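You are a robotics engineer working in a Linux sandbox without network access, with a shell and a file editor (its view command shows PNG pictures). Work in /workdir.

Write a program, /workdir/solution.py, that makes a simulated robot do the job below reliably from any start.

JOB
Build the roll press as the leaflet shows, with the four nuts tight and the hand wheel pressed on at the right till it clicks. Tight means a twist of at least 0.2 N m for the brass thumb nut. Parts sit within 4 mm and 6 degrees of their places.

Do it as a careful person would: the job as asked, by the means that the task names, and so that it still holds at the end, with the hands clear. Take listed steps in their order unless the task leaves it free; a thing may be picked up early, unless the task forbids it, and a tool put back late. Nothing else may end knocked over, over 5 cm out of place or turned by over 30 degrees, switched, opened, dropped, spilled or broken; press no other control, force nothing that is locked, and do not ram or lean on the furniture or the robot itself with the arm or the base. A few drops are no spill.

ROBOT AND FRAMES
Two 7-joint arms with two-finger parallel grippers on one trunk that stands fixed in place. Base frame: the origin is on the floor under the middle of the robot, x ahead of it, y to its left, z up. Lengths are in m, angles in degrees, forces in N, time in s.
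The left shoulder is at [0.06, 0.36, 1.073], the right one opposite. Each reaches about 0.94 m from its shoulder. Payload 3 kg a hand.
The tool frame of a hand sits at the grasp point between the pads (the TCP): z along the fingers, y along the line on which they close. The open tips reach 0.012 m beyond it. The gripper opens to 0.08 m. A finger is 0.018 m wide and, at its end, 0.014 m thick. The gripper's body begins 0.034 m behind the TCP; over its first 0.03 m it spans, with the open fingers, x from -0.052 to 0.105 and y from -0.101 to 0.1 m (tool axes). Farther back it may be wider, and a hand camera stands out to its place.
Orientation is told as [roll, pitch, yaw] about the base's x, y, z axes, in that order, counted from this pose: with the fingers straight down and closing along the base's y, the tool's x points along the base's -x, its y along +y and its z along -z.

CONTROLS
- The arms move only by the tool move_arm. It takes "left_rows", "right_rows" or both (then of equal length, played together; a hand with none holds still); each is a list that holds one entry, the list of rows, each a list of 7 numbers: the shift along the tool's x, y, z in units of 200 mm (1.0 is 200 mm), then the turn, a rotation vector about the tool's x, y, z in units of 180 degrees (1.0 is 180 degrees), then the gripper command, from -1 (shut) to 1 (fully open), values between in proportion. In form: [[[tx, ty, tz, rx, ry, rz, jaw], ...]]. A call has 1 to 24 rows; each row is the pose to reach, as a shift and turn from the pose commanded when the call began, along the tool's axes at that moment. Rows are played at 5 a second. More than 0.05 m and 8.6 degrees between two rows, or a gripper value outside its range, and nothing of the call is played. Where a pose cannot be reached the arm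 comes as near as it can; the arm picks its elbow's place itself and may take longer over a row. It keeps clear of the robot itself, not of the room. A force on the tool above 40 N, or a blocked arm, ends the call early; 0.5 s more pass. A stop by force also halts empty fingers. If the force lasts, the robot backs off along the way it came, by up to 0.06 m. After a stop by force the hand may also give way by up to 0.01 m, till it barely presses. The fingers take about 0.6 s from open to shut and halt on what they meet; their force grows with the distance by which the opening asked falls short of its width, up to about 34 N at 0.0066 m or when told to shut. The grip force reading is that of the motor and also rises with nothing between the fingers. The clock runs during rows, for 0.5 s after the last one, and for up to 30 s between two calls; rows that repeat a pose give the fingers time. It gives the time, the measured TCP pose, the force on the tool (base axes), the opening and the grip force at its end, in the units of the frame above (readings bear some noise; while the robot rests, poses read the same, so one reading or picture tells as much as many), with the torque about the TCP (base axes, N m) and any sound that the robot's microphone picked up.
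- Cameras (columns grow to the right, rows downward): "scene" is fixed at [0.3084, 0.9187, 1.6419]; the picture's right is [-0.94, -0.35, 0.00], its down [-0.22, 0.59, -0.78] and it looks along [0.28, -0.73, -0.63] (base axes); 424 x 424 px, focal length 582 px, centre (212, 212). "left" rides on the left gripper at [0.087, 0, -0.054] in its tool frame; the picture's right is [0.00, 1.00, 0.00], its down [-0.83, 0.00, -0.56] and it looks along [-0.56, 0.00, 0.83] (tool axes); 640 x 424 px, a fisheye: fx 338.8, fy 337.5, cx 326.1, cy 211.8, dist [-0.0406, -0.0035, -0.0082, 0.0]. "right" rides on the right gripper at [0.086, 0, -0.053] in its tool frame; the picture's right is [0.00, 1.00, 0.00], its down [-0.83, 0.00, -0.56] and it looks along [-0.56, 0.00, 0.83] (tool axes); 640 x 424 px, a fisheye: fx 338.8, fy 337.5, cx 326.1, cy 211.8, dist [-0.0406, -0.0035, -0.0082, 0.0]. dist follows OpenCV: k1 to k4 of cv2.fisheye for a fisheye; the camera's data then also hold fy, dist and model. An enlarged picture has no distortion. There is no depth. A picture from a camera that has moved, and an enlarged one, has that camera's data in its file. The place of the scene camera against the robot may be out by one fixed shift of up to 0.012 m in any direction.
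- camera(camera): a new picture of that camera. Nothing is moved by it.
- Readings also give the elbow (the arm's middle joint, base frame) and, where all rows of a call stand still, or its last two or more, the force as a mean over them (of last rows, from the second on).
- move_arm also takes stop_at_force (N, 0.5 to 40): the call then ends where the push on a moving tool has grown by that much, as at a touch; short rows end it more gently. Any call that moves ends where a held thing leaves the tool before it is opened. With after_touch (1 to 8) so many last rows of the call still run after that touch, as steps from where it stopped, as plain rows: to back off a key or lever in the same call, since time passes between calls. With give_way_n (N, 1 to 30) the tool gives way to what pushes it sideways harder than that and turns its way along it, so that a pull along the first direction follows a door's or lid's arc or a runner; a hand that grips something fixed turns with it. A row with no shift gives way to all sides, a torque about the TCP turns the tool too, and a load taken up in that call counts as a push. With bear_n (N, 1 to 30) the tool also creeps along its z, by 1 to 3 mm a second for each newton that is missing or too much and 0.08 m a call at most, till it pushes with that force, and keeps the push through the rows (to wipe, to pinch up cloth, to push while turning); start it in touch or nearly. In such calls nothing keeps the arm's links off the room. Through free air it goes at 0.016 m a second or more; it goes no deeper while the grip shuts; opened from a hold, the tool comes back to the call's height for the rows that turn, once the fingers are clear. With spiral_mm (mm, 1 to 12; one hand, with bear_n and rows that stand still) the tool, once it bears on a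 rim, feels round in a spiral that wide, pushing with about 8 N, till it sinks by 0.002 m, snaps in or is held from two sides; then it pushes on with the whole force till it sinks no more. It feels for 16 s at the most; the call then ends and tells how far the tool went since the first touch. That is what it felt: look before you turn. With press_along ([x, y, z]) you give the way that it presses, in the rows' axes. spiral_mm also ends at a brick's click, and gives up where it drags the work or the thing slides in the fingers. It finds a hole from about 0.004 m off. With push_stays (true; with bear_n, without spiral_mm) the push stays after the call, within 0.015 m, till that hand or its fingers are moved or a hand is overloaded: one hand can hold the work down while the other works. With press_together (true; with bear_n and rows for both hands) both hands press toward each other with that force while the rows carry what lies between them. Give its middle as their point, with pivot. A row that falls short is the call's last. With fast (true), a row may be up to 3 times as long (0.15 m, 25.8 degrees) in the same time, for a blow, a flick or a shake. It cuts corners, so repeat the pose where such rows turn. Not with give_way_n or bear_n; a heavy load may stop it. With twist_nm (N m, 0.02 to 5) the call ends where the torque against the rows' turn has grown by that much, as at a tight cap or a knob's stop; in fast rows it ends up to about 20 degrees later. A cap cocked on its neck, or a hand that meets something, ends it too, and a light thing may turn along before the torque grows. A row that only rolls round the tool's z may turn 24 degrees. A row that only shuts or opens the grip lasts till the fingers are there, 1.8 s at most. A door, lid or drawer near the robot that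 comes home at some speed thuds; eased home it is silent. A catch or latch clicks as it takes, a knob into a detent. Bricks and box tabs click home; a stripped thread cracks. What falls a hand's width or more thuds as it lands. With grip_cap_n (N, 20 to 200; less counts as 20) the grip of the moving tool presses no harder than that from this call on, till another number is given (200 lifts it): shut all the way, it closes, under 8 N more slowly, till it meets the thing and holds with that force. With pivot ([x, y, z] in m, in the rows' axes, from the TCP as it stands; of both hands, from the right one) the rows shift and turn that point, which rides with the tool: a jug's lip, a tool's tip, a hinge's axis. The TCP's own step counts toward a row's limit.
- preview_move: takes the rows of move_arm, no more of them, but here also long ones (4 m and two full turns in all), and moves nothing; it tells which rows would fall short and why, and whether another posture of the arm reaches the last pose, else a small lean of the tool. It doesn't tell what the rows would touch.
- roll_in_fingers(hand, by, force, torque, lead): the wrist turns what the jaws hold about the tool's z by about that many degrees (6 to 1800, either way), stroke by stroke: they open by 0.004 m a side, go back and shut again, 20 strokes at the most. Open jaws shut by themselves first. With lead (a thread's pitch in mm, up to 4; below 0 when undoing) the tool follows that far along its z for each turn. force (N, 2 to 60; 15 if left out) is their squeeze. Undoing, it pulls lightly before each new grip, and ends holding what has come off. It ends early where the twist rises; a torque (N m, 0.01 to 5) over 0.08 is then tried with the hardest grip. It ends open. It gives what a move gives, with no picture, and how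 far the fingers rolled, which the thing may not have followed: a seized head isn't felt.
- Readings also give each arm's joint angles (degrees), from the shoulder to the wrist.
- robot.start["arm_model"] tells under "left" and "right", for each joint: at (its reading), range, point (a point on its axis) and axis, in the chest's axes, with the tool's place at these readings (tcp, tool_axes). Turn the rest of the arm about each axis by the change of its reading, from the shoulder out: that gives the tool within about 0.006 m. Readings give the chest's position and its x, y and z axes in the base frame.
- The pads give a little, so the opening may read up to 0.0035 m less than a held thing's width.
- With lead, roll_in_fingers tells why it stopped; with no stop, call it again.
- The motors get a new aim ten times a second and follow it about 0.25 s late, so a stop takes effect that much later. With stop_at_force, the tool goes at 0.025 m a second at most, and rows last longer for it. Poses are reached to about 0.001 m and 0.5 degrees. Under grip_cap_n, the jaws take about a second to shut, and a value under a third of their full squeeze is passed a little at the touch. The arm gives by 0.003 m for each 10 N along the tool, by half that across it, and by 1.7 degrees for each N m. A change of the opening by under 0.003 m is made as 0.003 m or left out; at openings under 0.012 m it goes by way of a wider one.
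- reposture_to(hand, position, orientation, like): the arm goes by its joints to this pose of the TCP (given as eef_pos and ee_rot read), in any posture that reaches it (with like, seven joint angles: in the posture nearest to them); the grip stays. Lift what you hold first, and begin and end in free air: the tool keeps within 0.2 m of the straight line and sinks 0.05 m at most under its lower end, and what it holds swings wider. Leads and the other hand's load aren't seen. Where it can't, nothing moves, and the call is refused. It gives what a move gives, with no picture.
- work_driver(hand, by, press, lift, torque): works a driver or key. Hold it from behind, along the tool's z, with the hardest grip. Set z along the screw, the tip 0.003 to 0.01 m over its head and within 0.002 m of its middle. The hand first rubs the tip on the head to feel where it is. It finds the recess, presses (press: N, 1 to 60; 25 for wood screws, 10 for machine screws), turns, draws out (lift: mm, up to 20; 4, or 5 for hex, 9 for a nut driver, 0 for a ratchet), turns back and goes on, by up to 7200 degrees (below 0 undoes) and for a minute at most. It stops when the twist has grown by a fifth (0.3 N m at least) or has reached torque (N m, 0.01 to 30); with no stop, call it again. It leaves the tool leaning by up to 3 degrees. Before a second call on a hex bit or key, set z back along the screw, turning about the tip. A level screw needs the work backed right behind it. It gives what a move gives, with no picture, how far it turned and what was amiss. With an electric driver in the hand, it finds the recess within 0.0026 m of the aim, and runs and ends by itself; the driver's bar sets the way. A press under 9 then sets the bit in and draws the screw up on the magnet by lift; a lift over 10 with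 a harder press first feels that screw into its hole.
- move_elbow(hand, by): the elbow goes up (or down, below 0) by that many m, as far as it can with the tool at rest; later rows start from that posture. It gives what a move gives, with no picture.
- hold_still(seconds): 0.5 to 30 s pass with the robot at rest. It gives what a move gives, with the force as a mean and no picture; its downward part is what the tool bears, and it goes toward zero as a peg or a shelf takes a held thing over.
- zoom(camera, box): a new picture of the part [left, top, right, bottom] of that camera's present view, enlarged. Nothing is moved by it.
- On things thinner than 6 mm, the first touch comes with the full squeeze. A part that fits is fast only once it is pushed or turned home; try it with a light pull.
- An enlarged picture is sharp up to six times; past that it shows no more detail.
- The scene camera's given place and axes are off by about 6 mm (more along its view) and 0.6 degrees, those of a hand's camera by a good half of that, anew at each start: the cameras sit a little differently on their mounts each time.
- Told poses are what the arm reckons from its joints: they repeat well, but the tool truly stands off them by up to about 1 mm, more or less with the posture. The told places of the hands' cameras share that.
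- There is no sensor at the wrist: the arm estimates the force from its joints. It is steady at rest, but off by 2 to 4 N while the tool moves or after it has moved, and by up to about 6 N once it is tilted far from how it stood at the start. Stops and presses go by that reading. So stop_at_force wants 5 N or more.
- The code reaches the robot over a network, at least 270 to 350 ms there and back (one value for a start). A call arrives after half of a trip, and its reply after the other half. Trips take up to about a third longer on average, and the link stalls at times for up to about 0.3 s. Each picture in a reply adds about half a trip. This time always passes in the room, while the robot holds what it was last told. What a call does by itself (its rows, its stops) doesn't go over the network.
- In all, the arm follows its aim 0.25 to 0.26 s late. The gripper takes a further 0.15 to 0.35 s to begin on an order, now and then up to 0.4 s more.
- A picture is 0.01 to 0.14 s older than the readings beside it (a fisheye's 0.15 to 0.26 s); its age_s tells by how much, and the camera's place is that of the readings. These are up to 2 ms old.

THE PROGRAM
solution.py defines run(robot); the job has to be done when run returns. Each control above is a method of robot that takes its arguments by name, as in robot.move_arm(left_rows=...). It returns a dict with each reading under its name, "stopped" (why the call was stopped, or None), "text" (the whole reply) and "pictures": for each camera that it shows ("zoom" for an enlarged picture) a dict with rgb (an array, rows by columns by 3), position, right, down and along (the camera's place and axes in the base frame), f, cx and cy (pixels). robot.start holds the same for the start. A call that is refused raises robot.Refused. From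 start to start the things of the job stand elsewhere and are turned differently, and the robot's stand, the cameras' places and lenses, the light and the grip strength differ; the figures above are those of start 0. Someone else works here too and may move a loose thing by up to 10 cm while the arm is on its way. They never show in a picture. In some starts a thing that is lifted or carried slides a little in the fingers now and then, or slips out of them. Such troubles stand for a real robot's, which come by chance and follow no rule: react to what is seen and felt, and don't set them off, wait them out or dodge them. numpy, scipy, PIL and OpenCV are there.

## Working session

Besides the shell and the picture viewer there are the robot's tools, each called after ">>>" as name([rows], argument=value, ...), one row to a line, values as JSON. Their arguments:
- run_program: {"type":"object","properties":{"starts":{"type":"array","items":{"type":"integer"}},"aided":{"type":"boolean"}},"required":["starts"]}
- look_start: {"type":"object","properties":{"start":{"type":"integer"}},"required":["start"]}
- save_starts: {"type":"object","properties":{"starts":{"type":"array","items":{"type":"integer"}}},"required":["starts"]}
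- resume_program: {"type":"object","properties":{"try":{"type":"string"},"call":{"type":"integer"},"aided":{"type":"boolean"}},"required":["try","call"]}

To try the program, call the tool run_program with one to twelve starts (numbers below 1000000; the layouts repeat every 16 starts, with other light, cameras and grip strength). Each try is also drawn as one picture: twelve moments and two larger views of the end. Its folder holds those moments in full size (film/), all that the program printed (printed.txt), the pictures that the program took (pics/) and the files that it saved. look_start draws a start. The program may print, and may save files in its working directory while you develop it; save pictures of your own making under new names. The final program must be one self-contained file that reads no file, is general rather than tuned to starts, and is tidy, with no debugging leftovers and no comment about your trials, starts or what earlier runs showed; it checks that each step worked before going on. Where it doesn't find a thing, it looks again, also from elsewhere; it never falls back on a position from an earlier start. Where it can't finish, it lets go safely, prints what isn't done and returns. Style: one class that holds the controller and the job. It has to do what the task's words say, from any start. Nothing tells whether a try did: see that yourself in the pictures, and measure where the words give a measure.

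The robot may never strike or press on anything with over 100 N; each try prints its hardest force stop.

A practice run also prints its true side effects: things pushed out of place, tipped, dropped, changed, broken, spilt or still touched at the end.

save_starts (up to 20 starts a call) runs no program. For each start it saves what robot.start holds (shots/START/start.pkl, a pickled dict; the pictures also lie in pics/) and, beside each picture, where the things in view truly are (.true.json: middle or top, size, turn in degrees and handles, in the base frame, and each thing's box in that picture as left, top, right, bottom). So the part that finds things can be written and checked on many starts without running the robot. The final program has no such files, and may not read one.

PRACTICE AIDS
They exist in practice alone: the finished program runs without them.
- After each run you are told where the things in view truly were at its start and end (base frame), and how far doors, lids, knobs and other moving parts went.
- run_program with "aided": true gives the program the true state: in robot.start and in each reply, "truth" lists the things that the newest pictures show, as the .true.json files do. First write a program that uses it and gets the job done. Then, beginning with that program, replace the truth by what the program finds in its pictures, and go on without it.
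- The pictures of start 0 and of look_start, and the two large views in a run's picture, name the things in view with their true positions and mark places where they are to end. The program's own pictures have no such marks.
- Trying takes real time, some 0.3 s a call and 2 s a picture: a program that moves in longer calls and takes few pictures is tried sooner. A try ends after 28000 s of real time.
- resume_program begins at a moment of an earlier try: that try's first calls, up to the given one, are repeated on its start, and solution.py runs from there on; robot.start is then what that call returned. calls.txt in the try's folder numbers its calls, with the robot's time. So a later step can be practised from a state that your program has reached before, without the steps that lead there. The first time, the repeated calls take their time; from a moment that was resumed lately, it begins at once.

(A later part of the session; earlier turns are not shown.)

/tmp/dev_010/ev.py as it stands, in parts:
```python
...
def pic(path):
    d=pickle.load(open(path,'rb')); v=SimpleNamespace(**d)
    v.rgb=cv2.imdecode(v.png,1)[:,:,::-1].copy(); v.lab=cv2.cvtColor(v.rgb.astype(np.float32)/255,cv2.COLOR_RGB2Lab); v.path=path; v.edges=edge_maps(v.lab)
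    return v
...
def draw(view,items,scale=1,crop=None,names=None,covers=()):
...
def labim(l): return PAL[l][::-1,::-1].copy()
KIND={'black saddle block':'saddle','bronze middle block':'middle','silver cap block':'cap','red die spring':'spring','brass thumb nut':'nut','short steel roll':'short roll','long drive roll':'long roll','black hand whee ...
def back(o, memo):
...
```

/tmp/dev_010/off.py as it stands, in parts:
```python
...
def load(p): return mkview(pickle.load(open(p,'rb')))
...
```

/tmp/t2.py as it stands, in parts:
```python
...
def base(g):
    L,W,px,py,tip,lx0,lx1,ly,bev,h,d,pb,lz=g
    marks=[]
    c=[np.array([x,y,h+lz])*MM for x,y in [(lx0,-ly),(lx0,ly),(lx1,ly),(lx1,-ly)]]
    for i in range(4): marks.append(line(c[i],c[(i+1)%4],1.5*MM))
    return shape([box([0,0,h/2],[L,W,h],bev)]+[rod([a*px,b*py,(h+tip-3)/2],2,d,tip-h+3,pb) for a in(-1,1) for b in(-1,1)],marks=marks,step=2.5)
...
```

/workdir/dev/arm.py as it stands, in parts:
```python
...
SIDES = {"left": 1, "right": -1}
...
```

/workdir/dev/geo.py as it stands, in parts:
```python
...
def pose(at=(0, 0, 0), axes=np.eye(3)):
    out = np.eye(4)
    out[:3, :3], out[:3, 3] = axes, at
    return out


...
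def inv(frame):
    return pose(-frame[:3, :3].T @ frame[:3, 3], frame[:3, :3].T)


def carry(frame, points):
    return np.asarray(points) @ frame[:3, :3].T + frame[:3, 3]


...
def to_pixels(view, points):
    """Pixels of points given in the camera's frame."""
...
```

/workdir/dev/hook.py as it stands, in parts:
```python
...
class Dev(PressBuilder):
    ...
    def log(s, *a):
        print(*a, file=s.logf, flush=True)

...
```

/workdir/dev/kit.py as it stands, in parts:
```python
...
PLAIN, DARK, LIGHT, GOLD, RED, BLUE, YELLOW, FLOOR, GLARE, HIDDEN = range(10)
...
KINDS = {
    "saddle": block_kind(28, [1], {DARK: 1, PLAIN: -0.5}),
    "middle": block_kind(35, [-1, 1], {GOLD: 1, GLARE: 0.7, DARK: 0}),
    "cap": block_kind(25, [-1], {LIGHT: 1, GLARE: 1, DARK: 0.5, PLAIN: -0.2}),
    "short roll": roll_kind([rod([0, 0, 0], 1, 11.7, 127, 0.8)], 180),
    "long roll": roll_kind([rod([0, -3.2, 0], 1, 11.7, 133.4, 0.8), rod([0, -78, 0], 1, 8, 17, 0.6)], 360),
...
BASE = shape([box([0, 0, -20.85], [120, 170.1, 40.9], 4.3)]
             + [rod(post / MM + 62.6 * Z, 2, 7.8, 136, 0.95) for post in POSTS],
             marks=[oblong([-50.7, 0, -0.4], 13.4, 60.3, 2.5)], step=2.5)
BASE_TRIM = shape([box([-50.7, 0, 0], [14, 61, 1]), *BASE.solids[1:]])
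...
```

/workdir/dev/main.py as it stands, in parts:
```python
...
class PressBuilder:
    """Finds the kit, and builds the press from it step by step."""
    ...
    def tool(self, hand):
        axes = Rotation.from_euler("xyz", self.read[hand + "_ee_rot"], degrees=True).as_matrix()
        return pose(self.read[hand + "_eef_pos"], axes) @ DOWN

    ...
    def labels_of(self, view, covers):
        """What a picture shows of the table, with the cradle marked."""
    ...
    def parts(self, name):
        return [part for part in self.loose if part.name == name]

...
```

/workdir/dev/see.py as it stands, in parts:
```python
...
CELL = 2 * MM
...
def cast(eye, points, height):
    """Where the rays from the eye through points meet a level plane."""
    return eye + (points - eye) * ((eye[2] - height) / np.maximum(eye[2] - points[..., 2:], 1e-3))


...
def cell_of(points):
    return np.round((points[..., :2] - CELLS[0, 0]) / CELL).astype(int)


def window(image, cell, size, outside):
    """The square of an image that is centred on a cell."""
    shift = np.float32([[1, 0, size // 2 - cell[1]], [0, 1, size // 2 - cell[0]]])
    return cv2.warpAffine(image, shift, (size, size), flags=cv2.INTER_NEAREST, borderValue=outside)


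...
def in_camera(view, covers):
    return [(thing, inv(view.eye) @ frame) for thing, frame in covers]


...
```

>>> run_program(starts=[12,13,14,15,7,10], aided=true)

```text
start 12: the program ran to its end; ended at 1048 s after 384 calls; force stops 0; side effects: none; picture: runs/012_start12/film.png
truly, at the start (base frame, m): black saddle block middle [0.638, 0.317, 0.754], turned -78.0 degrees; black saddle block middle [0.673, 0.45, 0.754], turned 154.0 degrees; bronze middle block middle [0.876, 0.285, 0.757], turned 38.0 degrees; bronze middle block middle [0.756, 0.258, 0.757], turned -15.0 degrees; silver cap block middle [0.812, 0.522, 0.752], turned -143.0 degrees; silver cap block middle [0.841, 0.395, 0.752], turned 147.0 degrees; short steel roll middle [0.789, -0.207, 0.763], turned -162.0 degrees; long drive roll middle [0.73, -0.238, 0.763], turned -162.0 degrees; red die spring middle [0.6, 0.01, 0.752], turned 72.0 degrees; red die spring middle [0.772, -0.096, 0.752], turned 92.0 degrees; red die spring middle [0.669, -0.4, 0.752], turned 152.0 degrees; red die spring middle [0.601, -0.058, 0.752], turned -82.0 degrees; brass thumb nut middle [0.635, 0.097, 0.748], turned 82.0 degrees; brass thumb nut middle [0.659, -0.075, 0.748], turned -152.0 degrees; brass thumb nut middle [0.611, -0.165, 0.748], turned -122.0 degrees; brass thumb nut middle [0.619, -0.272, 0.748], turned -57.0 degrees
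truly, at the end (base frame, m): black saddle block middle [0.781, 0.048, 0.794], turned 90.0 degrees; black saddle block middle [0.781, 0.152, 0.794], turned -90.0 degrees; bronze middle block middle [0.781, 0.048, 0.825], turned -90.0 degrees; bronze middle block middle [0.781, 0.152, 0.825], turned 90.0 degrees; silver cap block middle [0.781, 0.152, 0.855], turned -90.0 degrees; silver cap block middle [0.781, 0.047, 0.855], turned 90.0 degrees; short steel roll middle [0.781, 0.101, 0.807], turned 0.0 degrees; long drive roll middle [0.781, 0.09, 0.842], turned 0.0 degrees; red die spring middle [0.754, 0.048, 0.88], turned 52.0 degrees; red die spring middle [0.807, 0.048, 0.88], turned 154.0 degrees; red die spring middle [0.807, 0.151, 0.88], turned -120.0 degrees; red die spring middle [0.753, 0.152, 0.88], turned 84.0 degrees; brass thumb nut middle [0.744, 0.08, 0.788], turned 81.0 degrees; brass thumb nut middle [0.659, -0.075, 0.748], turned -152.0 degrees; brass thumb nut middle [0.611, -0.165, 0.748], turned -122.0 degrees; brass thumb nut middle [0.619, -0.272, 0.748], turned -57.0 degrees
Not done: nut, wheel (left hand out of reach, approached as far as the arm can).

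start 13: the program ran to its end; ended at 1396 s after 476 calls; force stops 0; side effects: none; picture: runs/012_start13/film.png
truly, at the start (base frame, m): black saddle block middle [0.694, 0.277, 0.754], turned 156.0 degrees; black saddle block middle [0.83, 0.254, 0.754], turned 114.0 degrees; bronze middle block middle [0.616, 0.278, 0.757], turned -166.0 degrees; bronze middle block middle [0.749, 0.205, 0.757], turned 4.0 degrees; silver cap block middle [0.649, 0.464, 0.752], turned 131.0 degrees; silver cap block middle [0.818, 0.432, 0.752], turned 135.0 degrees; short steel roll middle [0.906, -0.259, 0.763], turned -166.0 degrees; long drive roll middle [0.844, -0.285, 0.763], turned -166.0 degrees; red die spring middle [0.626, -0.09, 0.752], turned 110.0 degrees; red die spring middle [0.635, -0.204, 0.752], turned 98.0 degrees; red die spring middle [0.66, -0.025, 0.752], turned 9.0 degrees; red die spring middle [0.58, -0.137, 0.752], turned 166.0 degrees; brass thumb nut middle [0.615, 0.011, 0.748], turned 89.0 degrees; brass thumb nut middle [0.737, -0.229, 0.748], turned -136.0 degrees; brass thumb nut middle [0.63, -0.37, 0.748], turned 37.0 degrees; brass thumb nut middle [0.658, -0.306, 0.748], turned 179.0 degrees
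truly, at the end (base frame, m): black saddle block middle [0.78, 0.052, 0.794], turned 91.0 degrees; black saddle block middle [0.78, -0.051, 0.794], turned 90.0 degrees; bronze middle block middle [0.616, 0.278, 0.757], turned -166.0 degrees; bronze middle block middle [0.749, 0.205, 0.757], turned 4.0 degrees; silver cap block middle [0.649, 0.464, 0.752], turned 131.0 degrees; silver cap block middle [0.818, 0.432, 0.752], turned 135.0 degrees; short steel roll middle [0.951, -0.057, 0.757], turned -20.0 degrees; long drive roll middle [0.845, -0.285, 0.763], turned -166.0 degrees; red die spring middle [0.626, -0.09, 0.752], turned 110.0 degrees; red die spring middle [0.635, -0.204, 0.752], turned 98.0 degrees; red die spring middle [0.66, -0.025, 0.752], turned 9.0 degrees; red die spring middle [0.58, -0.137, 0.752], turned 166.0 degrees; brass thumb nut middle [0.615, 0.011, 0.748], turned 89.0 degrees; brass thumb nut middle [0.737, -0.229, 0.748], turned -136.0 degrees; brass thumb nut middle [0.63, -0.37, 0.748], turned 37.0 degrees; brass thumb nut middle [0.658, -0.306, 0.748], turned 179.0 degrees
Not done: short roll, middle, long roll, cap, spring, nut, wheel (no short roll is to be seen).

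start 14: the program ran to its end; ended at 1922 s after 698 calls; force stops 0; side effects: rp lower was dropped, not set down; rp cap1 was dropped, not set down; rp middle1 was dropped, not set down; rp saddle1 was dropped, not set down; picture: runs/012_start14/film.png
truly, at the start (base frame, m): black saddle block middle [0.767, 0.42, 0.754], turned 142.0 degrees; black saddle block middle [0.815, 0.314, 0.754], turned 175.0 degrees; bronze middle block middle [0.588, 0.375, 0.757], turned 32.0 degrees; bronze middle block middle [0.697, 0.255, 0.757], turned 43.0 degrees; silver cap block middle [0.697, 0.065, 0.752], turned -77.0 degrees; silver cap block middle [0.628, -0.049, 0.752], turned -108.0 degrees; short steel roll middle [0.82, -0.404, 0.763], turned -178.0 degrees; long drive roll middle [0.754, -0.417, 0.763], turned -178.0 degrees; red die spring middle [0.638, -0.125, 0.752], turned 55.0 degrees; red die spring middle [0.759, -0.28, 0.752], turned 83.0 degrees; red die spring middle [0.915, -0.274, 0.752], turned -151.0 degrees; red die spring middle [0.841, -0.53, 0.752], turned -147.0 degrees; brass thumb nut middle [0.674, -0.372, 0.748], turned 145.0 degrees; brass thumb nut middle [0.71, -0.25, 0.748], turned 140.0 degrees; brass thumb nut middle [0.777, -0.527, 0.748], turned -100.0 degrees; brass thumb nut middle [0.695, -0.531, 0.748], turned 16.0 degrees
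truly, at the end (base frame, m): black saddle block middle [0.78, -0.152, 0.794], turned 91.0 degrees; black saddle block middle [0.78, -0.049, 0.794], turned 90.0 degrees; bronze middle block middle [0.78, -0.048, 0.825], turned -90.0 degrees; bronze middle block middle [0.78, -0.152, 0.825], turned -89.0 degrees; silver cap block middle [0.781, -0.152, 0.855], turned -90.0 degrees; silver cap block middle [0.786, -0.022, 0.792], turned 97.0 degrees; short steel roll middle [0.78, -0.1, 0.807], turned -180.0 degrees; long drive roll middle [0.78, -0.112, 0.842], turned 180.0 degrees; red die spring middle [0.601, -0.134, 0.752], turned 60.0 degrees; red die spring middle [0.759, -0.28, 0.752], turned 83.0 degrees; red die spring middle [0.915, -0.274, 0.752], turned -151.0 degrees; red die spring middle [0.841, -0.53, 0.752], turned -147.0 degrees; brass thumb nut middle [0.674, -0.372, 0.748], turned 145.0 degrees; brass thumb nut middle [0.71, -0.25, 0.748], turned 140.0 degrees; brass thumb nut middle [0.777, -0.527, 0.748], turned -100.0 degrees; brass thumb nut middle [0.695, -0.531, 0.748], turned 16.0 degrees
Not done: cap, spring, nut, wheel (no cap is to be seen).

start 15: the program ran to its end; ended at 1528 s after 545 calls; force stops 0; side effects: rp upper on the floor; picture: runs/012_start15/film.png
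truly, at the start (base frame, m): black saddle block middle [0.812, 0.29, 0.754], turned -72.0 degrees; black saddle block middle [0.62, 0.484, 0.754], turned -175.0 degrees; bronze middle block middle [0.792, 0.37, 0.757], turned -26.0 degrees; bronze middle block middle [0.69, 0.377, 0.757], turned 64.0 degrees; silver cap block middle [0.584, 0.348, 0.752], turned -149.0 degrees; silver cap block middle [0.858, 0.172, 0.752], turned 126.0 degrees; short steel roll middle [0.91, -0.274, 0.763], turned 176.0 degrees; long drive roll middle [0.843, -0.281, 0.763], turned 176.0 degrees; red die spring middle [0.853, -0.119, 0.752], turned -109.0 degrees; red die spring middle [0.625, -0.109, 0.752], turned -53.0 degrees; red die spring middle [0.735, 0.121, 0.752], turned 15.0 degrees; red die spring middle [0.596, -0.289, 0.752], turned -26.0 degrees; brass thumb nut middle [0.653, -0.219, 0.748], turned 43.0 degrees; brass thumb nut middle [0.765, -0.291, 0.748], turned -159.0 degrees; brass thumb nut middle [0.656, -0.273, 0.748], turned 12.0 degrees; brass thumb nut middle [0.707, -0.257, 0.748], turned 51.0 degrees
truly, at the end (base frame, m): black saddle block middle [0.78, 0.052, 0.794], turned 90.0 degrees; black saddle block middle [0.78, -0.052, 0.794], turned 90.0 degrees; bronze middle block middle [0.78, -0.052, 0.825], turned -89.0 degrees; bronze middle block middle [0.78, 0.052, 0.825], turned 89.0 degrees; silver cap block middle [0.584, 0.348, 0.752], turned -149.0 degrees; silver cap block middle [0.858, 0.172, 0.752], turned 126.0 degrees; short steel roll middle [0.78, 0.0, 0.807], turned 180.0 degrees; long drive roll middle [0.152, 0.25, 0.017], turned 130.0 degrees; red die spring middle [0.853, -0.119, 0.752], turned -109.0 degrees; red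 die spring middle [0.625, -0.109, 0.752], turned -53.0 degrees; red die spring middle [0.735, 0.121, 0.752], turned 15.0 degrees; red die spring middle [0.596, -0.289, 0.752], turned -26.0 degrees; brass thumb nut middle [0.653, -0.219, 0.748], turned 43.0 degrees; brass thumb nut middle [0.765, -0.291, 0.748], turned -159.0 degrees; brass thumb nut middle [0.656, -0.273, 0.748], turned 12.0 degrees; brass thumb nut middle [0.707, -0.257, 0.748], turned 51.0 degrees
Not done: long roll, cap, spring, nut, wheel (no long roll is to be seen).

start 7: the program ran to its end; ended at 2171 s after 781 calls; force stops 0; side effects: rp middle0 was dropped, not set down; rp saddle1 was dropped, not set down; rp cap1 was dropped, not set down; rp saddle0 was dropped, not set down; rp upper was dropped, not set down; picture: runs/012_start7/film.png
truly, at the start (base frame, m): black saddle block middle [0.718, 0.451, 0.754], turned 159.0 degrees; black saddle block middle [0.699, 0.658, 0.754], turned 40.0 degrees; bronze middle block middle [0.633, 0.482, 0.757], turned -98.0 degrees; bronze middle block middle [0.848, 0.426, 0.757], turned -55.0 degrees; silver cap block middle [0.627, 0.668, 0.752], turned -11.0 degrees; silver cap block middle [0.668, 0.262, 0.752], turned 27.0 degrees; short steel roll middle [0.842, -0.077, 0.763], turned -144.0 degrees; long drive roll middle [0.796, -0.125, 0.763], turned -144.0 degrees; red die spring middle [0.735, 0.031, 0.752], turned 108.0 degrees; red die spring middle [0.693, 0.067, 0.752], turned -47.0 degrees; red die spring middle [0.65, 0.112, 0.752], turned 70.0 degrees; red die spring middle [0.706, -0.242, 0.752], turned 145.0 degrees; brass thumb nut middle [0.685, -0.014, 0.748], turned 44.0 degrees;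 brass thumb nut middle [0.604, -0.023, 0.748], turned 136.0 degrees; brass thumb nut middle [0.593, -0.115, 0.748], turned -101.0 degrees; brass thumb nut middle [0.597, -0.277, 0.748], turned -144.0 degrees
truly, at the end (base frame, m): black saddle block middle [0.78, 0.252, 0.794], turned 90.0 degrees; black saddle block middle [0.781, 0.148, 0.794], turned 90.0 degrees; bronze middle block middle [0.78, 0.148, 0.825], turned 90.0 degrees; bronze middle block middle [0.78, 0.252, 0.825], turned -90.0 degrees; silver cap block middle [0.78, 0.252, 0.855], turned 90.0 degrees; silver cap block middle [0.918, 0.27, 0.75], turned 44.0 degrees; short steel roll middle [0.781, 0.199, 0.807], turned 0.0 degrees; long drive roll middle [0.78, 0.187, 0.842], turned 0.0 degrees; red die spring middle [0.735, 0.031, 0.752], turned 108.0 degrees; red die spring middle [0.693, 0.067, 0.752], turned -47.0 degrees; red die spring middle [0.65, 0.112, 0.752], turned 70.0 degrees; red die spring middle [0.706, -0.242, 0.752], turned 145.0 degrees; brass thumb nut middle [0.685, -0.014, 0.748], turned 44.0 degrees; brass thumb nut middle [0.604, -0.023, 0.748], turned 136.0 degrees; brass thumb nut middle [0.593, -0.115, 0.748], turned -101.0 degrees; brass thumb nut middle [0.597, -0.277, 0.748], turned -144.0 degrees
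Not done: cap, spring, nut, wheel (no cap is to be seen).

start 10: the program ran to its end; ended at 1759 s after 613 calls; force stops 0; side effects: none; picture: runs/012_start10/film.png
truly, at the start (base frame, m): black saddle block middle [0.676, 0.324, 0.754], turned -102.0 degrees; black saddle block middle [0.895, 0.262, 0.754], turned -168.0 degrees; bronze middle block middle [0.94, 0.368, 0.757], turned 64.0 degrees; bronze middle block middle [0.799, 0.384, 0.757], turned 19.0 degrees; silver cap block middle [0.732, 0.232, 0.752], turned -150.0 degrees; silver cap block middle [0.848, 0.18, 0.752], turned -116.0 degrees; short steel roll middle [0.808, -0.288, 0.763], turned 172.0 degrees; long drive roll middle [0.742, -0.289, 0.763], turned 172.0 degrees; red die spring middle [0.676, -0.059, 0.752], turned 22.0 degrees; red die spring middle [0.615, -0.153, 0.752], turned -180.0 degrees; red die spring middle [0.634, 0.019, 0.752], turned 30.0 degrees; red die spring middle [0.664, -0.454, 0.752], turned 162.0 degrees; brass thumb nut middle [0.579, -0.063, 0.748], turned -28.0 degrees; brass thumb nut middle [0.605, -0.254, 0.748], turned -41.0 degrees; brass thumb nut middle [0.615, -0.361, 0.748], turned 95.0 degrees; brass thumb nut middle [0.594, -0.434, 0.748], turned 153.0 degrees
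truly, at the end (base frame, m): black saddle block middle [0.78, 0.051, 0.794], turned -90.0 degrees; black saddle block middle [0.78, -0.052, 0.794], turned 90.0 degrees; bronze middle block middle [0.78, -0.051, 0.825], turned 90.0 degrees; bronze middle block middle [0.78, 0.052, 0.825], turned -90.0 degrees; silver cap block middle [0.78, 0.052, 0.855], turned -90.0 degrees; silver cap block middle [0.826, 0.099, 0.752], turned -106.0 degrees; short steel roll middle [0.78, -0.001, 0.807], turned 180.0 degrees; long drive roll middle [0.78, -0.012, 0.842], turned 0.0 degrees; red die spring middle [0.676, -0.059, 0.752], turned 22.0 degrees; red die spring middle [0.615, -0.153, 0.752], turned -180.0 degrees; red die spring middle [0.634, 0.019, 0.752], turned 30.0 degrees; red die spring middle [0.664, -0.454, 0.752], turned 162.0 degrees; brass thumb nut middle [0.579, -0.063, 0.748], turned -28.0 degrees; brass thumb nut middle [0.605, -0.254, 0.748], turned -41.0 degrees; brass thumb nut middle [0.615, -0.361, 0.748], turned 95.0 degrees; brass thumb nut middle [0.594, -0.434, 0.748], turned 153.0 degrees
Not done: cap, spring, nut, wheel (no cap is to be seen).
```

```bash
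cd /workdir; for s in 12 13 14; do echo "--- $s"; grep -E "^!!|^==|^END|^ plan|Error" runs/012_start$s/log.txt | sed 's/ real[0-9]*//; s/ t[0-9.]*$//; s/; the commanded.*//; s/  */ /g' | awk '/^== /{h=$0; next} /^ ?plan/{p=$0; next} {if(h){print h; h=""}; if (p && $0 !~ /DEVDROP|about/) {print p; p=""}; print}' | cut -c1-200 | grep -v "has slipped out"; done
```

```text
--- 12
== middle #99
!! DEVDROP middle [-37.72 75.78 177.85]
 plan[0.4s] middle left c39 w20 pick 874.6 286.3 767.6 -52 -16 -12 -> press 779.7 48.2 917.3 -0 -0 -20
!! about[7s] middle [745.72 175.57 796.01] tip 3 s0.80 [([0.746, 0.175, 0.797], 0), ([0.78, 0.152, 0.825], 0)]
== cap #184
 plan[0.3s] cap left c18 w20 pick 839.5 394.8 757.6 57 4 -3 -> press 779.7 48.2 907.3 -0 -0 -5
!! setback: stopped in row 2 (left hand): the held thing left the tool
== spring #215
!! DEVDROP spring [-53.43 20.42 168.85]
 plan[0.7s] spring left c4 w18 pick 599.7 11.2 758.6 0 0 -0 -> press 806.8 152.2 908.3 -60 0 -0
!! about[5s] spring [727.35 118.71 791.97] tip 0 s0.84 [([0.728, 0.118, 0.792], 0)]
== spring #254
!! DEVDROP spring [-13.23 -55.3 168.82]
 plan[0.5s] spring left c6 w18 pick 600.0 -57.1 758.6 -75 0 -0 -> press 806.8 152.2 908.3 -60 0 -0
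!! about[5s] spring [786.46 38.51 875.27] tip 90 s0.75 [([0.753, 0.048, 0.88], 0), ([0.772, -0.096, 0.752], 0), ([0.787, 0.038, 0.876], 90)]
== nut #329
!! DEVDROP nut [-36.9 -19.08 165.35]
 plan[0.5s] nut left c5 w26 pick 633.6 96.9 755.1 -60 0 -0 -> press 806.8 152.2 914.8 -60 0 -0
!! about[6s] nut [746.23 79.71 788.48] tip 66 s0.57 [([0.744, 0.08, 0.788], 0), ([0.659, -0.075, 0.748], 0)]
== nut #355
 plan[174.9s] nut right c156 w26 pick 737.7 81.4 792.4 170 -16 -79 -> press 753.5 48.1 918.4 150 -8 -13
!! setback: stopped in row 1 (right hand): the force on the tool changed by as much as was asked
!! about[6s] nut [746.27 79.53 788.39] tip 67 s0.59 [([0.744, 0.08, 0.788], 0), ([0.659, -0.075, 0.748], 0)]
== nut #378
 plan[9.4s] nut left c112 w26 pick 737.8 81.8 792.1 -202 -23 -79 -> press 752.6 152.2 917.8 -75 14 4
!! setback: left hand out of reach, approached as far as the arm can
== nut #379
 plan[176.5s] nut left c174 w26 pick 737.8 81.8 792.1 -201 -21 -74 -> press 806.8 48.2 917.8 -180 -0 -10
!! setback: left hand out of reach, approached as far as the arm can
== nut #380
 plan[179.3s] nut right c176 w26 pick 737.8 81.8 792.1 160 -16 -60 -> press 753.5 48.1 918.4 30 2 -4
!! setback: left hand out of reach, approached as far as the arm can
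END
--- 13
== saddle #35
!! DEVDROP saddle [-63.59 -73.19 171.11]
 plan[1.0s] saddle left c30 w20 pick 693.5 278.0 759.0 -114 0 -0 -> press 780.2 52.4 909.3 -0 0 -0
!! about[7s] saddle [679.38 -73.92 775.39] tip 90 s0.79 [([0.679, -0.073, 0.778], 90)]
== short roll #91
!! DEVDROP short roll [-25.67 5.26 174.28]
 plan[4.6s] short roll right c116 w34 pick 905.8 -267.5 767.7 102 4 -18 -> press 780.2 -9.7 812.1 90 0 -6
!! about[7s] short roll None []
!! about[7s] short roll None [([0.951, -0.057, 0.757], 90)]
== short roll #130
!! about[6s] short roll None [([0.951, -0.057, 0.757], 90)]
!! about[7s] short roll None []
!! setback: no short roll is to be seen
== short roll #215
!! about[6s] short roll None [([0.951, -0.057, 0.757], 90)]
!! about[6s] short roll None []
!! setback: no short roll is to be seen
== short roll #302
!! about[7s] short roll None [([0.951, -0.057, 0.757], 90)]
!! about[7s] short roll None []
!! setback: no short roll is to be seen
== short roll #389
!! about[7s] short roll None [([0.951, -0.057, 0.757], 90)]
!! about[7s] short roll None []
!! setback: no short roll is to be seen
END
--- 14
== saddle #36
!! DEVDROP saddle [-11.75 -22.87 170.93]
 plan[0.7s] saddle left c38 w20 pick 814.7 317.0 760.0 -95 15 -1 -> press 780.7 -46.5 909.6 -180 0 -15
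!! about[7s] saddle [ 747.76 -111.9 792.92] tip 0 s0.84 [([0.748, -0.112, 0.794], 0)]
== short roll #91
!! DEVDROP short roll [ 12.81 71.85 169.82]
 plan[0.4s] short roll right c18 w34 pick 819.7 -402.6 765.0 92 0 -0 -> press 779.7 -99.3 809.8 90 0 -0
!! about[7s] short roll None [([0.757, 0.088, 0.757], 90)]
!! about[7s] short roll None [([0.757, 0.088, 0.757], 90)]
== middle #158
!! DEVDROP middle [-25.15 -46.85 178.2 ]
 plan[0.7s] middle left c34 w20 pick 696.4 256.9 767.0 -47 11 10 -> press 780.7 -46.5 916.6 -180 0 -15
== cap #223
!! DEVDROP cap [ 11.54 76.57 168.11]
 plan[0.8s] cap right c15 w20 pick 627.4 -49.0 757.0 162 0 -0 -> press 779.9 -151.3 907.3 0 0 -0
!! about[7s] cap None [([0.682, 0.104, 0.752], 0), ([0.786, -0.022, 0.792], 0)]
!! about[7s] cap None [([0.786, -0.022, 0.792], 0)]
== cap #274
!! about[7s] cap None [([0.781, -0.152, 0.855], 0), ([0.786, -0.022, 0.792], 0)]
!! about[7s] cap None []
 plan[0.5s] cap right c16 w20 pick 682.0 105.6 757.0 49 4 -3 -> press 779.9 -151.3 907.3 0 0 -5
!! setback: no cap is to be seen
== cap #358
!! about[7s] cap None [([0.781, -0.152, 0.855], 0), ([0.786, -0.022, 0.792], 0)]
!! about[7s] cap None []
!! setback: no cap is to be seen
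== cap #443
!! about[7s] cap None [([0.781, -0.152, 0.855], 0), ([0.786, -0.022, 0.792], 0)]
!! about[7s] cap None []
!! setback: no cap is to be seen
== cap #528
!! about[7s] cap None [([0.781, -0.152, 0.855], 0), ([0.786, -0.022, 0.792], 0)]
!! about[7s] cap None []
!! setback: no cap is to be seen
== cap #613
!! about[7s] cap None [([0.781, -0.152, 0.855], 0), ([0.786, -0.022, 0.792], 0)]
!! about[7s] cap None []
!! setback: no cap is to be seen
END
```

```bash
cd /workdir; cat > dev/dl.sh <<'EOF'
for r in "$@"; do echo "--- $r"; grep -E "^!!|^==|^END|^ plan|Error" $r/log.txt | sed 's/ real[0-9]*//; s/ t[0-9.]*$//; s/; the commanded.*//; s/  */ /g; s/stopped in row //' | grep -v "has slipped out" | awk '/^== /{h=$0; next} /^ ?plan/{p=$0; if (a) {print p; a=0; p=""}; next} {if(h){printf "%s ", h; h=""}; if (p && $0 !~ /DEVDROP|about/) {print p; p=""}; a=($0 ~ /about/ && $0 !~ /None/); print}' | sed 's/#[0-9]* \(!! about.*None\)/\1/' | cut -c1-190 | awk '!seen[$0]++'; done
EOF
bash dev/dl.sh runs/012_start{15,7,10} | sed 's/\[[0-9]*s\]//' | awk '!seen[$0]++'
```

```text
--- runs/012_start15
== saddle #35 !! DEVDROP saddle [-26.17 19.21 171.13]
!! about saddle [755.95 18.7 792.06] tip 0 s0.86 [([0.756, 0.019, 0.794], 0)]
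 plan[75.5s] saddle left c108 w20 pick 723.2 18.8 798.1 1 -0 -9 -> TABLE 640.0 32.8 760.1 -90 -9 0
== saddle #86 !! DEVDROP saddle [ 10.31 52.17 171.37]
!! about saddle [789.76 51.49 924. ] tip 0 s0.75 [([0.78, 0.052, 0.794], 0), ([0.79, 0.052, 0.925], 0)]
 plan[1.4s] saddle left c63 w20 pick 789.8 51.6 933.0 -1 -1 -15 -> press 780.0 -52.4 912.8 -0 -0 -15
== long roll #168 !! DEVDROP long roll [-29.03 -19.15 169.44]
!! about long roll None []
== long roll !! about long roll None []
 plan[0.5s] long roll right c21 w34 pick 842.3 -278.9 765.1 87 -0 -4 -> press 778.9 -8.8 844.9 90 0 -6
!! setback: no long roll is to be seen
END
--- runs/012_start7
== saddle #35 !! DEVDROP saddle [-29.82 -49.52 170.98]
!! about saddle [747.82 225.41 788.12] tip 90 s0.81 [([0.748, 0.226, 0.79], 90)]
 plan[119.8s] saddle right c192 w28 pick 732.7 223.8 800.8 190 8 -44 -> TABLE 660.0 -168.7 793.1 90 45 0
== saddle #95 !! DEVDROP saddle [ 19.25 29.95 171.1 ]
!! about saddle [800.15 229.91 791.49] tip 0 s0.88 [([0.801, 0.23, 0.794], 0), ([0.781, 0.148, 0.794], 0)]
 plan[71.4s] saddle left c268 w20 pick 834.5 229.6 805.5 -183 4 4 -> TABLE 706.0 384.4 768.0 -90 -4 0
== saddle #132 !! setback: 1 (left hand): the force on the tool changed by as much as was asked
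!! about saddle [800.03 230.13 791.67] tip 0 s0.88 [([0.801, 0.23, 0.794], 0), ([0.78, 0.148, 0.794], 0)]
 plan[77.2s] saddle left c275 w20 pick 834.7 229.9 799.7 -4 7 3 -> TABLE 723.3 320.0 761.9 -60 3 2
== middle #255 !! DEVDROP middle [-53.78 -16.92 177.74]
!! about middle [593.88 149.13 747.79] tip 89 s0.74 [([0.595, 0.149, 0.75], 90)]
 plan[13.7s] middle right c114 w35 pick 592.7 148.4 755.7 29 5 -8 -> press 778.5 141.2 908.2 -10 89 -16
== long roll #314 !! DEVDROP long roll [ -8.38 67.9 169.96]
!! about long roll None [([0.8, 0.391, 0.757], 90)]
== cap #415 !! DEVDROP cap [ 3.73 44.48 167.95]
!! about cap None [([0.78, 0.252, 0.855], 0), ([0.918, 0.27, 0.75], 90)]
== cap !! about cap None [([0.78, 0.252, 0.855], 0), ([0.918, 0.27, 0.75], 90)]
!! about cap None []
 plan[0.2s] cap left c23 w20 pick 667.4 262.0 757.0 -63 -4 -2 -> press 779.4 147.8 906.3 -0 -0 -5
!! setback: no cap is to be seen
--- runs/012_start10
== saddle #49 !! DEVDROP saddle [ 9.26 21.33 170.78]
!! about saddle [767.23 9.31 792.24] tip 0 s0.83 [([0.78, 0.051, 0.794], 0), ([0.767, 0.009, 0.794], 0)]
 plan[76.7s] saddle left c131 w20 pick 732.4 9.4 798.3 1 1 -17 -> TABLE 657.4 204.2 760.1 -120 -14 8
== middle #150 !! DEVDROP middle [-17.84 -6.25 177.74]
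!! about middle [683.47 -0.47 777.33] tip 90 s0.79 [([0.78, -0.052, 0.825], 0), ([0.683, 0.0, 0.778], 90)]
 plan[0.7s] middle right c55 w20 pick 674.0 -1.0 777.4 183 4 -65 -> press 780.3 51.7 917.3 0 0 -25
== cap #233  plan[0.2s] cap left c28 w20 pick 847.1 180.3 757.1 -26 -6 -14 -> press 780.5 -51.1 906.9 0 0 -15
!! setback: 8 (left hand): the held thing left the tool
!! about cap None [([0.78, 0.052, 0.855], 0), ([0.826, 0.099, 0.752], 0)]
== cap !! about cap None [([0.78, 0.052, 0.855], 0), ([0.826, 0.099, 0.752], 0)]
```

```bash
cd /workdir; cat > dev/ev8.py <<'EOF'
# offline look_about cases
exec(open('/workdir/dev/ev.py').read())
import re
def about_cases(runs):
    out=[]
    for run in runs:
        L=open(run+'/log.txt').read().split('\n'); ps=[]; seen=set()
        for l in L:
            m=re.match(r'  #(\d+) pic (\d+) look_about',l)
            if m: ps.append((int(m.group(1)),int(m.group(2))))
            m=re.match(r'!! about\[\d+s\] (.*?) (None|\[)',l)
            if m:
                st=max(f for f in glob.glob(run+'/state_*_about.pkl') if int(f.split('state_')[1][:4])<ps[-6][0])
                out.append(dict(run=run,name=m.group(1),state=st,call=ps[-6][0],pics=[f'{run}/p{n:03d}_look_about.pkl' for _,n in ps[-6:]],line=l)); ps=[]
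    return out
def load_case(c):
    b=PressBuilder.__new__(PressBuilder); b.__dict__.update(back(pickle.load(open(c['state'],'rb')),{})); V=[pic(p) for p in c['pics']]
    others=[(KINDS[p.name].shape,p.pose) for p in b.loose]; name=c['name']
    side=SIDES[V[0].hand]; spot=V[0].tool[:3,3]-[-0.04,0.03*side,0.19]
    off=V[0].base[:3,3]-[.78,round(V[0].base[1,3],1),.78]
    T={}
    for v in V:
        for t in v.truth or []:
            if KIND.get(t['name'])==name:
                at=np.array(t['centre'])+off
                known=[p.pose[:3,3] for p in b.parts(name)]+[(V[0].base@g)[:3,3] for n,g in b.built if n==name]
                if all(np.linalg.norm(at-k)>0.015 for k in known): T[tuple(t['centre'])]=dict(t,at=at)
    true=min(T.values(),key=lambda t:np.linalg.norm((t['at']-spot)[:2]),default=None)
    return b,V,others,spot,true
def sights_of(b,V,others):
    out=[]
    for view in V:
        covers=b.covers(view)+others
        labels=b.labels_of(view,[(BASE_TRIM if thing is BASE else thing,frame) for thing,frame in covers])
        out.append((view,labels,in_camera(view,covers)))
    return out
def show_case(c,half=0.075,size=200,items=()):
    b,V,others,spot,true=load_case(c); S=sights_of(b,V,others); top=[];bot=[]
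    for v,l,cov in S:
        px=to_pixels(v,carry(inv(v.eye),true['at'])); r=half/np.linalg.norm(true['at']-v.eye[:3,3])*338
        g=np.stack(np.meshgrid(*[np.linspace(-r,r,size)]*2),-1)+px
        im=draw(v,items,1,covers=cov) if items else v.rgb[:,:,::-1]
        top.append(cv2.remap(np.ascontiguousarray(im),*np.moveaxis(g.astype(np.float32),-1,0),cv2.INTER_LINEAR))
        cl=cell_of(cast(v.eye[:3,3],true['at'],b.table)); w=int(half*v.eye[2,3].__sub__(b.table)/(v.eye[2,3]-true['at'][2])/CELL)
        bot.append(cv2.resize(labim(window(l,cl,2*w+1,HIDDEN)),(size,size),interpolation=0))
    return np.vstack([np.hstack(top),np.hstack(bot)])
EOF
cat > /tmp/a1.py <<'EOF'
exec(open('/workdir/dev/ev8.py').read())
C=about_cases(sorted(glob.glob('runs/012_*'))); keep=[]; seen=set()
for c in C:
    b,V,o,spot,true=load_case(c)
    key=(c['run'],true and tuple(true['centre']),tuple(np.round(spot[:2],2)))
    if key in seen or not true or np.linalg.norm((true['at']-spot)[:2])>0.25: continue
    seen.add(key); keep.append(c); print(len(keep)-1,c['run'][9:],c['call'],c['name'],true['centre'],true['tilt'],spot[:2].round(2),'None' in c['line'])
pickle.dump(keep,open('/tmp/about.pkl','wb'))
EOF
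OMP_NUM_THREADS=1 python3 /tmp/a1.py
```

```text
0 start10 79 saddle [0.767, 0.009, 0.794] 0 [0.77 0.01] False
1 start10 168 middle [0.683, 0.0, 0.778] 90 [ 0.76 -0.01] False
2 start10 245 cap [0.826, 0.099, 0.752] 0 [0.81 0.06] True
3 start10 257 cap [0.826, 0.099, 0.752] 0 [0.78 0.  ] True
4 start12 113 middle [0.746, 0.175, 0.797] 0 [0.74 0.17] False
5 start12 229 spring [0.728, 0.118, 0.792] 0 [0.73 0.12] False
6 start12 270 spring [0.787, 0.038, 0.876] 90 [0.77 0.04] False
7 start12 345 nut [0.744, 0.08, 0.788] 0 [0.74 0.08] False
8 start13 50 saddle [0.679, -0.073, 0.778] 90 [ 0.72 -0.07] False
9 start13 108 short roll [0.951, -0.057, 0.757] 90 [0.76 0.  ] True
10 start13 120 short roll [0.951, -0.057, 0.757] 90 [ 0.78 -0.  ] True
11 start13 205 short roll [0.951, -0.057, 0.757] 90 [ 0.87 -0.27] True
12 start13 379 short roll [0.951, -0.057, 0.757] 90 [ 0.88 -0.27] True
13 start14 52 saddle [0.748, -0.112, 0.794] 0 [ 0.75 -0.11] False
14 start14 107 short roll [0.757, 0.088, 0.757] 90 [ 0.79 -0.03] True
15 start14 119 short roll [0.757, 0.088, 0.757] 90 [ 0.78 -0.1 ] True
16 start14 238 cap [0.786, -0.022, 0.792] 0 [ 0.78 -0.03] True
17 start14 250 cap [0.786, -0.022, 0.792] 0 [ 0.78 -0.1 ] True
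18 start15 50 saddle [0.756, 0.019, 0.794] 0 [0.75 0.02] False
19 start15 101 saddle [0.79, 0.052, 0.925] 0 [0.79 0.05] False
20 start7 49 saddle [0.748, 0.226, 0.79] 90 [0.75 0.15] False
21 start7 122 saddle [0.801, 0.23, 0.794] 0 [0.8  0.23] False
22 start7 269 middle [0.595, 0.149, 0.75] 90 [0.73 0.18] False
23 start7 339 long roll [0.8, 0.391, 0.757] 90 [0.77 0.27] True
24 start7 351 long roll [0.8, 0.391, 0.757] 90 [0.78 0.2 ] True
25 start7 429 cap [0.918, 0.27, 0.75] 90 [0.78 0.24] True
26 start7 441 cap [0.918, 0.27, 0.75] 90 [0.78 0.2 ] True
```

```bash
cd /workdir; cat > /tmp/a2.py <<'EOF'
exec(open('/workdir/dev/ev8.py').read())
C=pickle.load(open('/tmp/about.pkl','rb'))
cv2.imwrite('v/a.png',np.vstack([show_case(C[int(i)],size=190) for i in sys.argv[1:]]))
EOF
OMP_NUM_THREADS=1 python3 /tmp/a2.py 2 16 25
```

```text
(no output)
```

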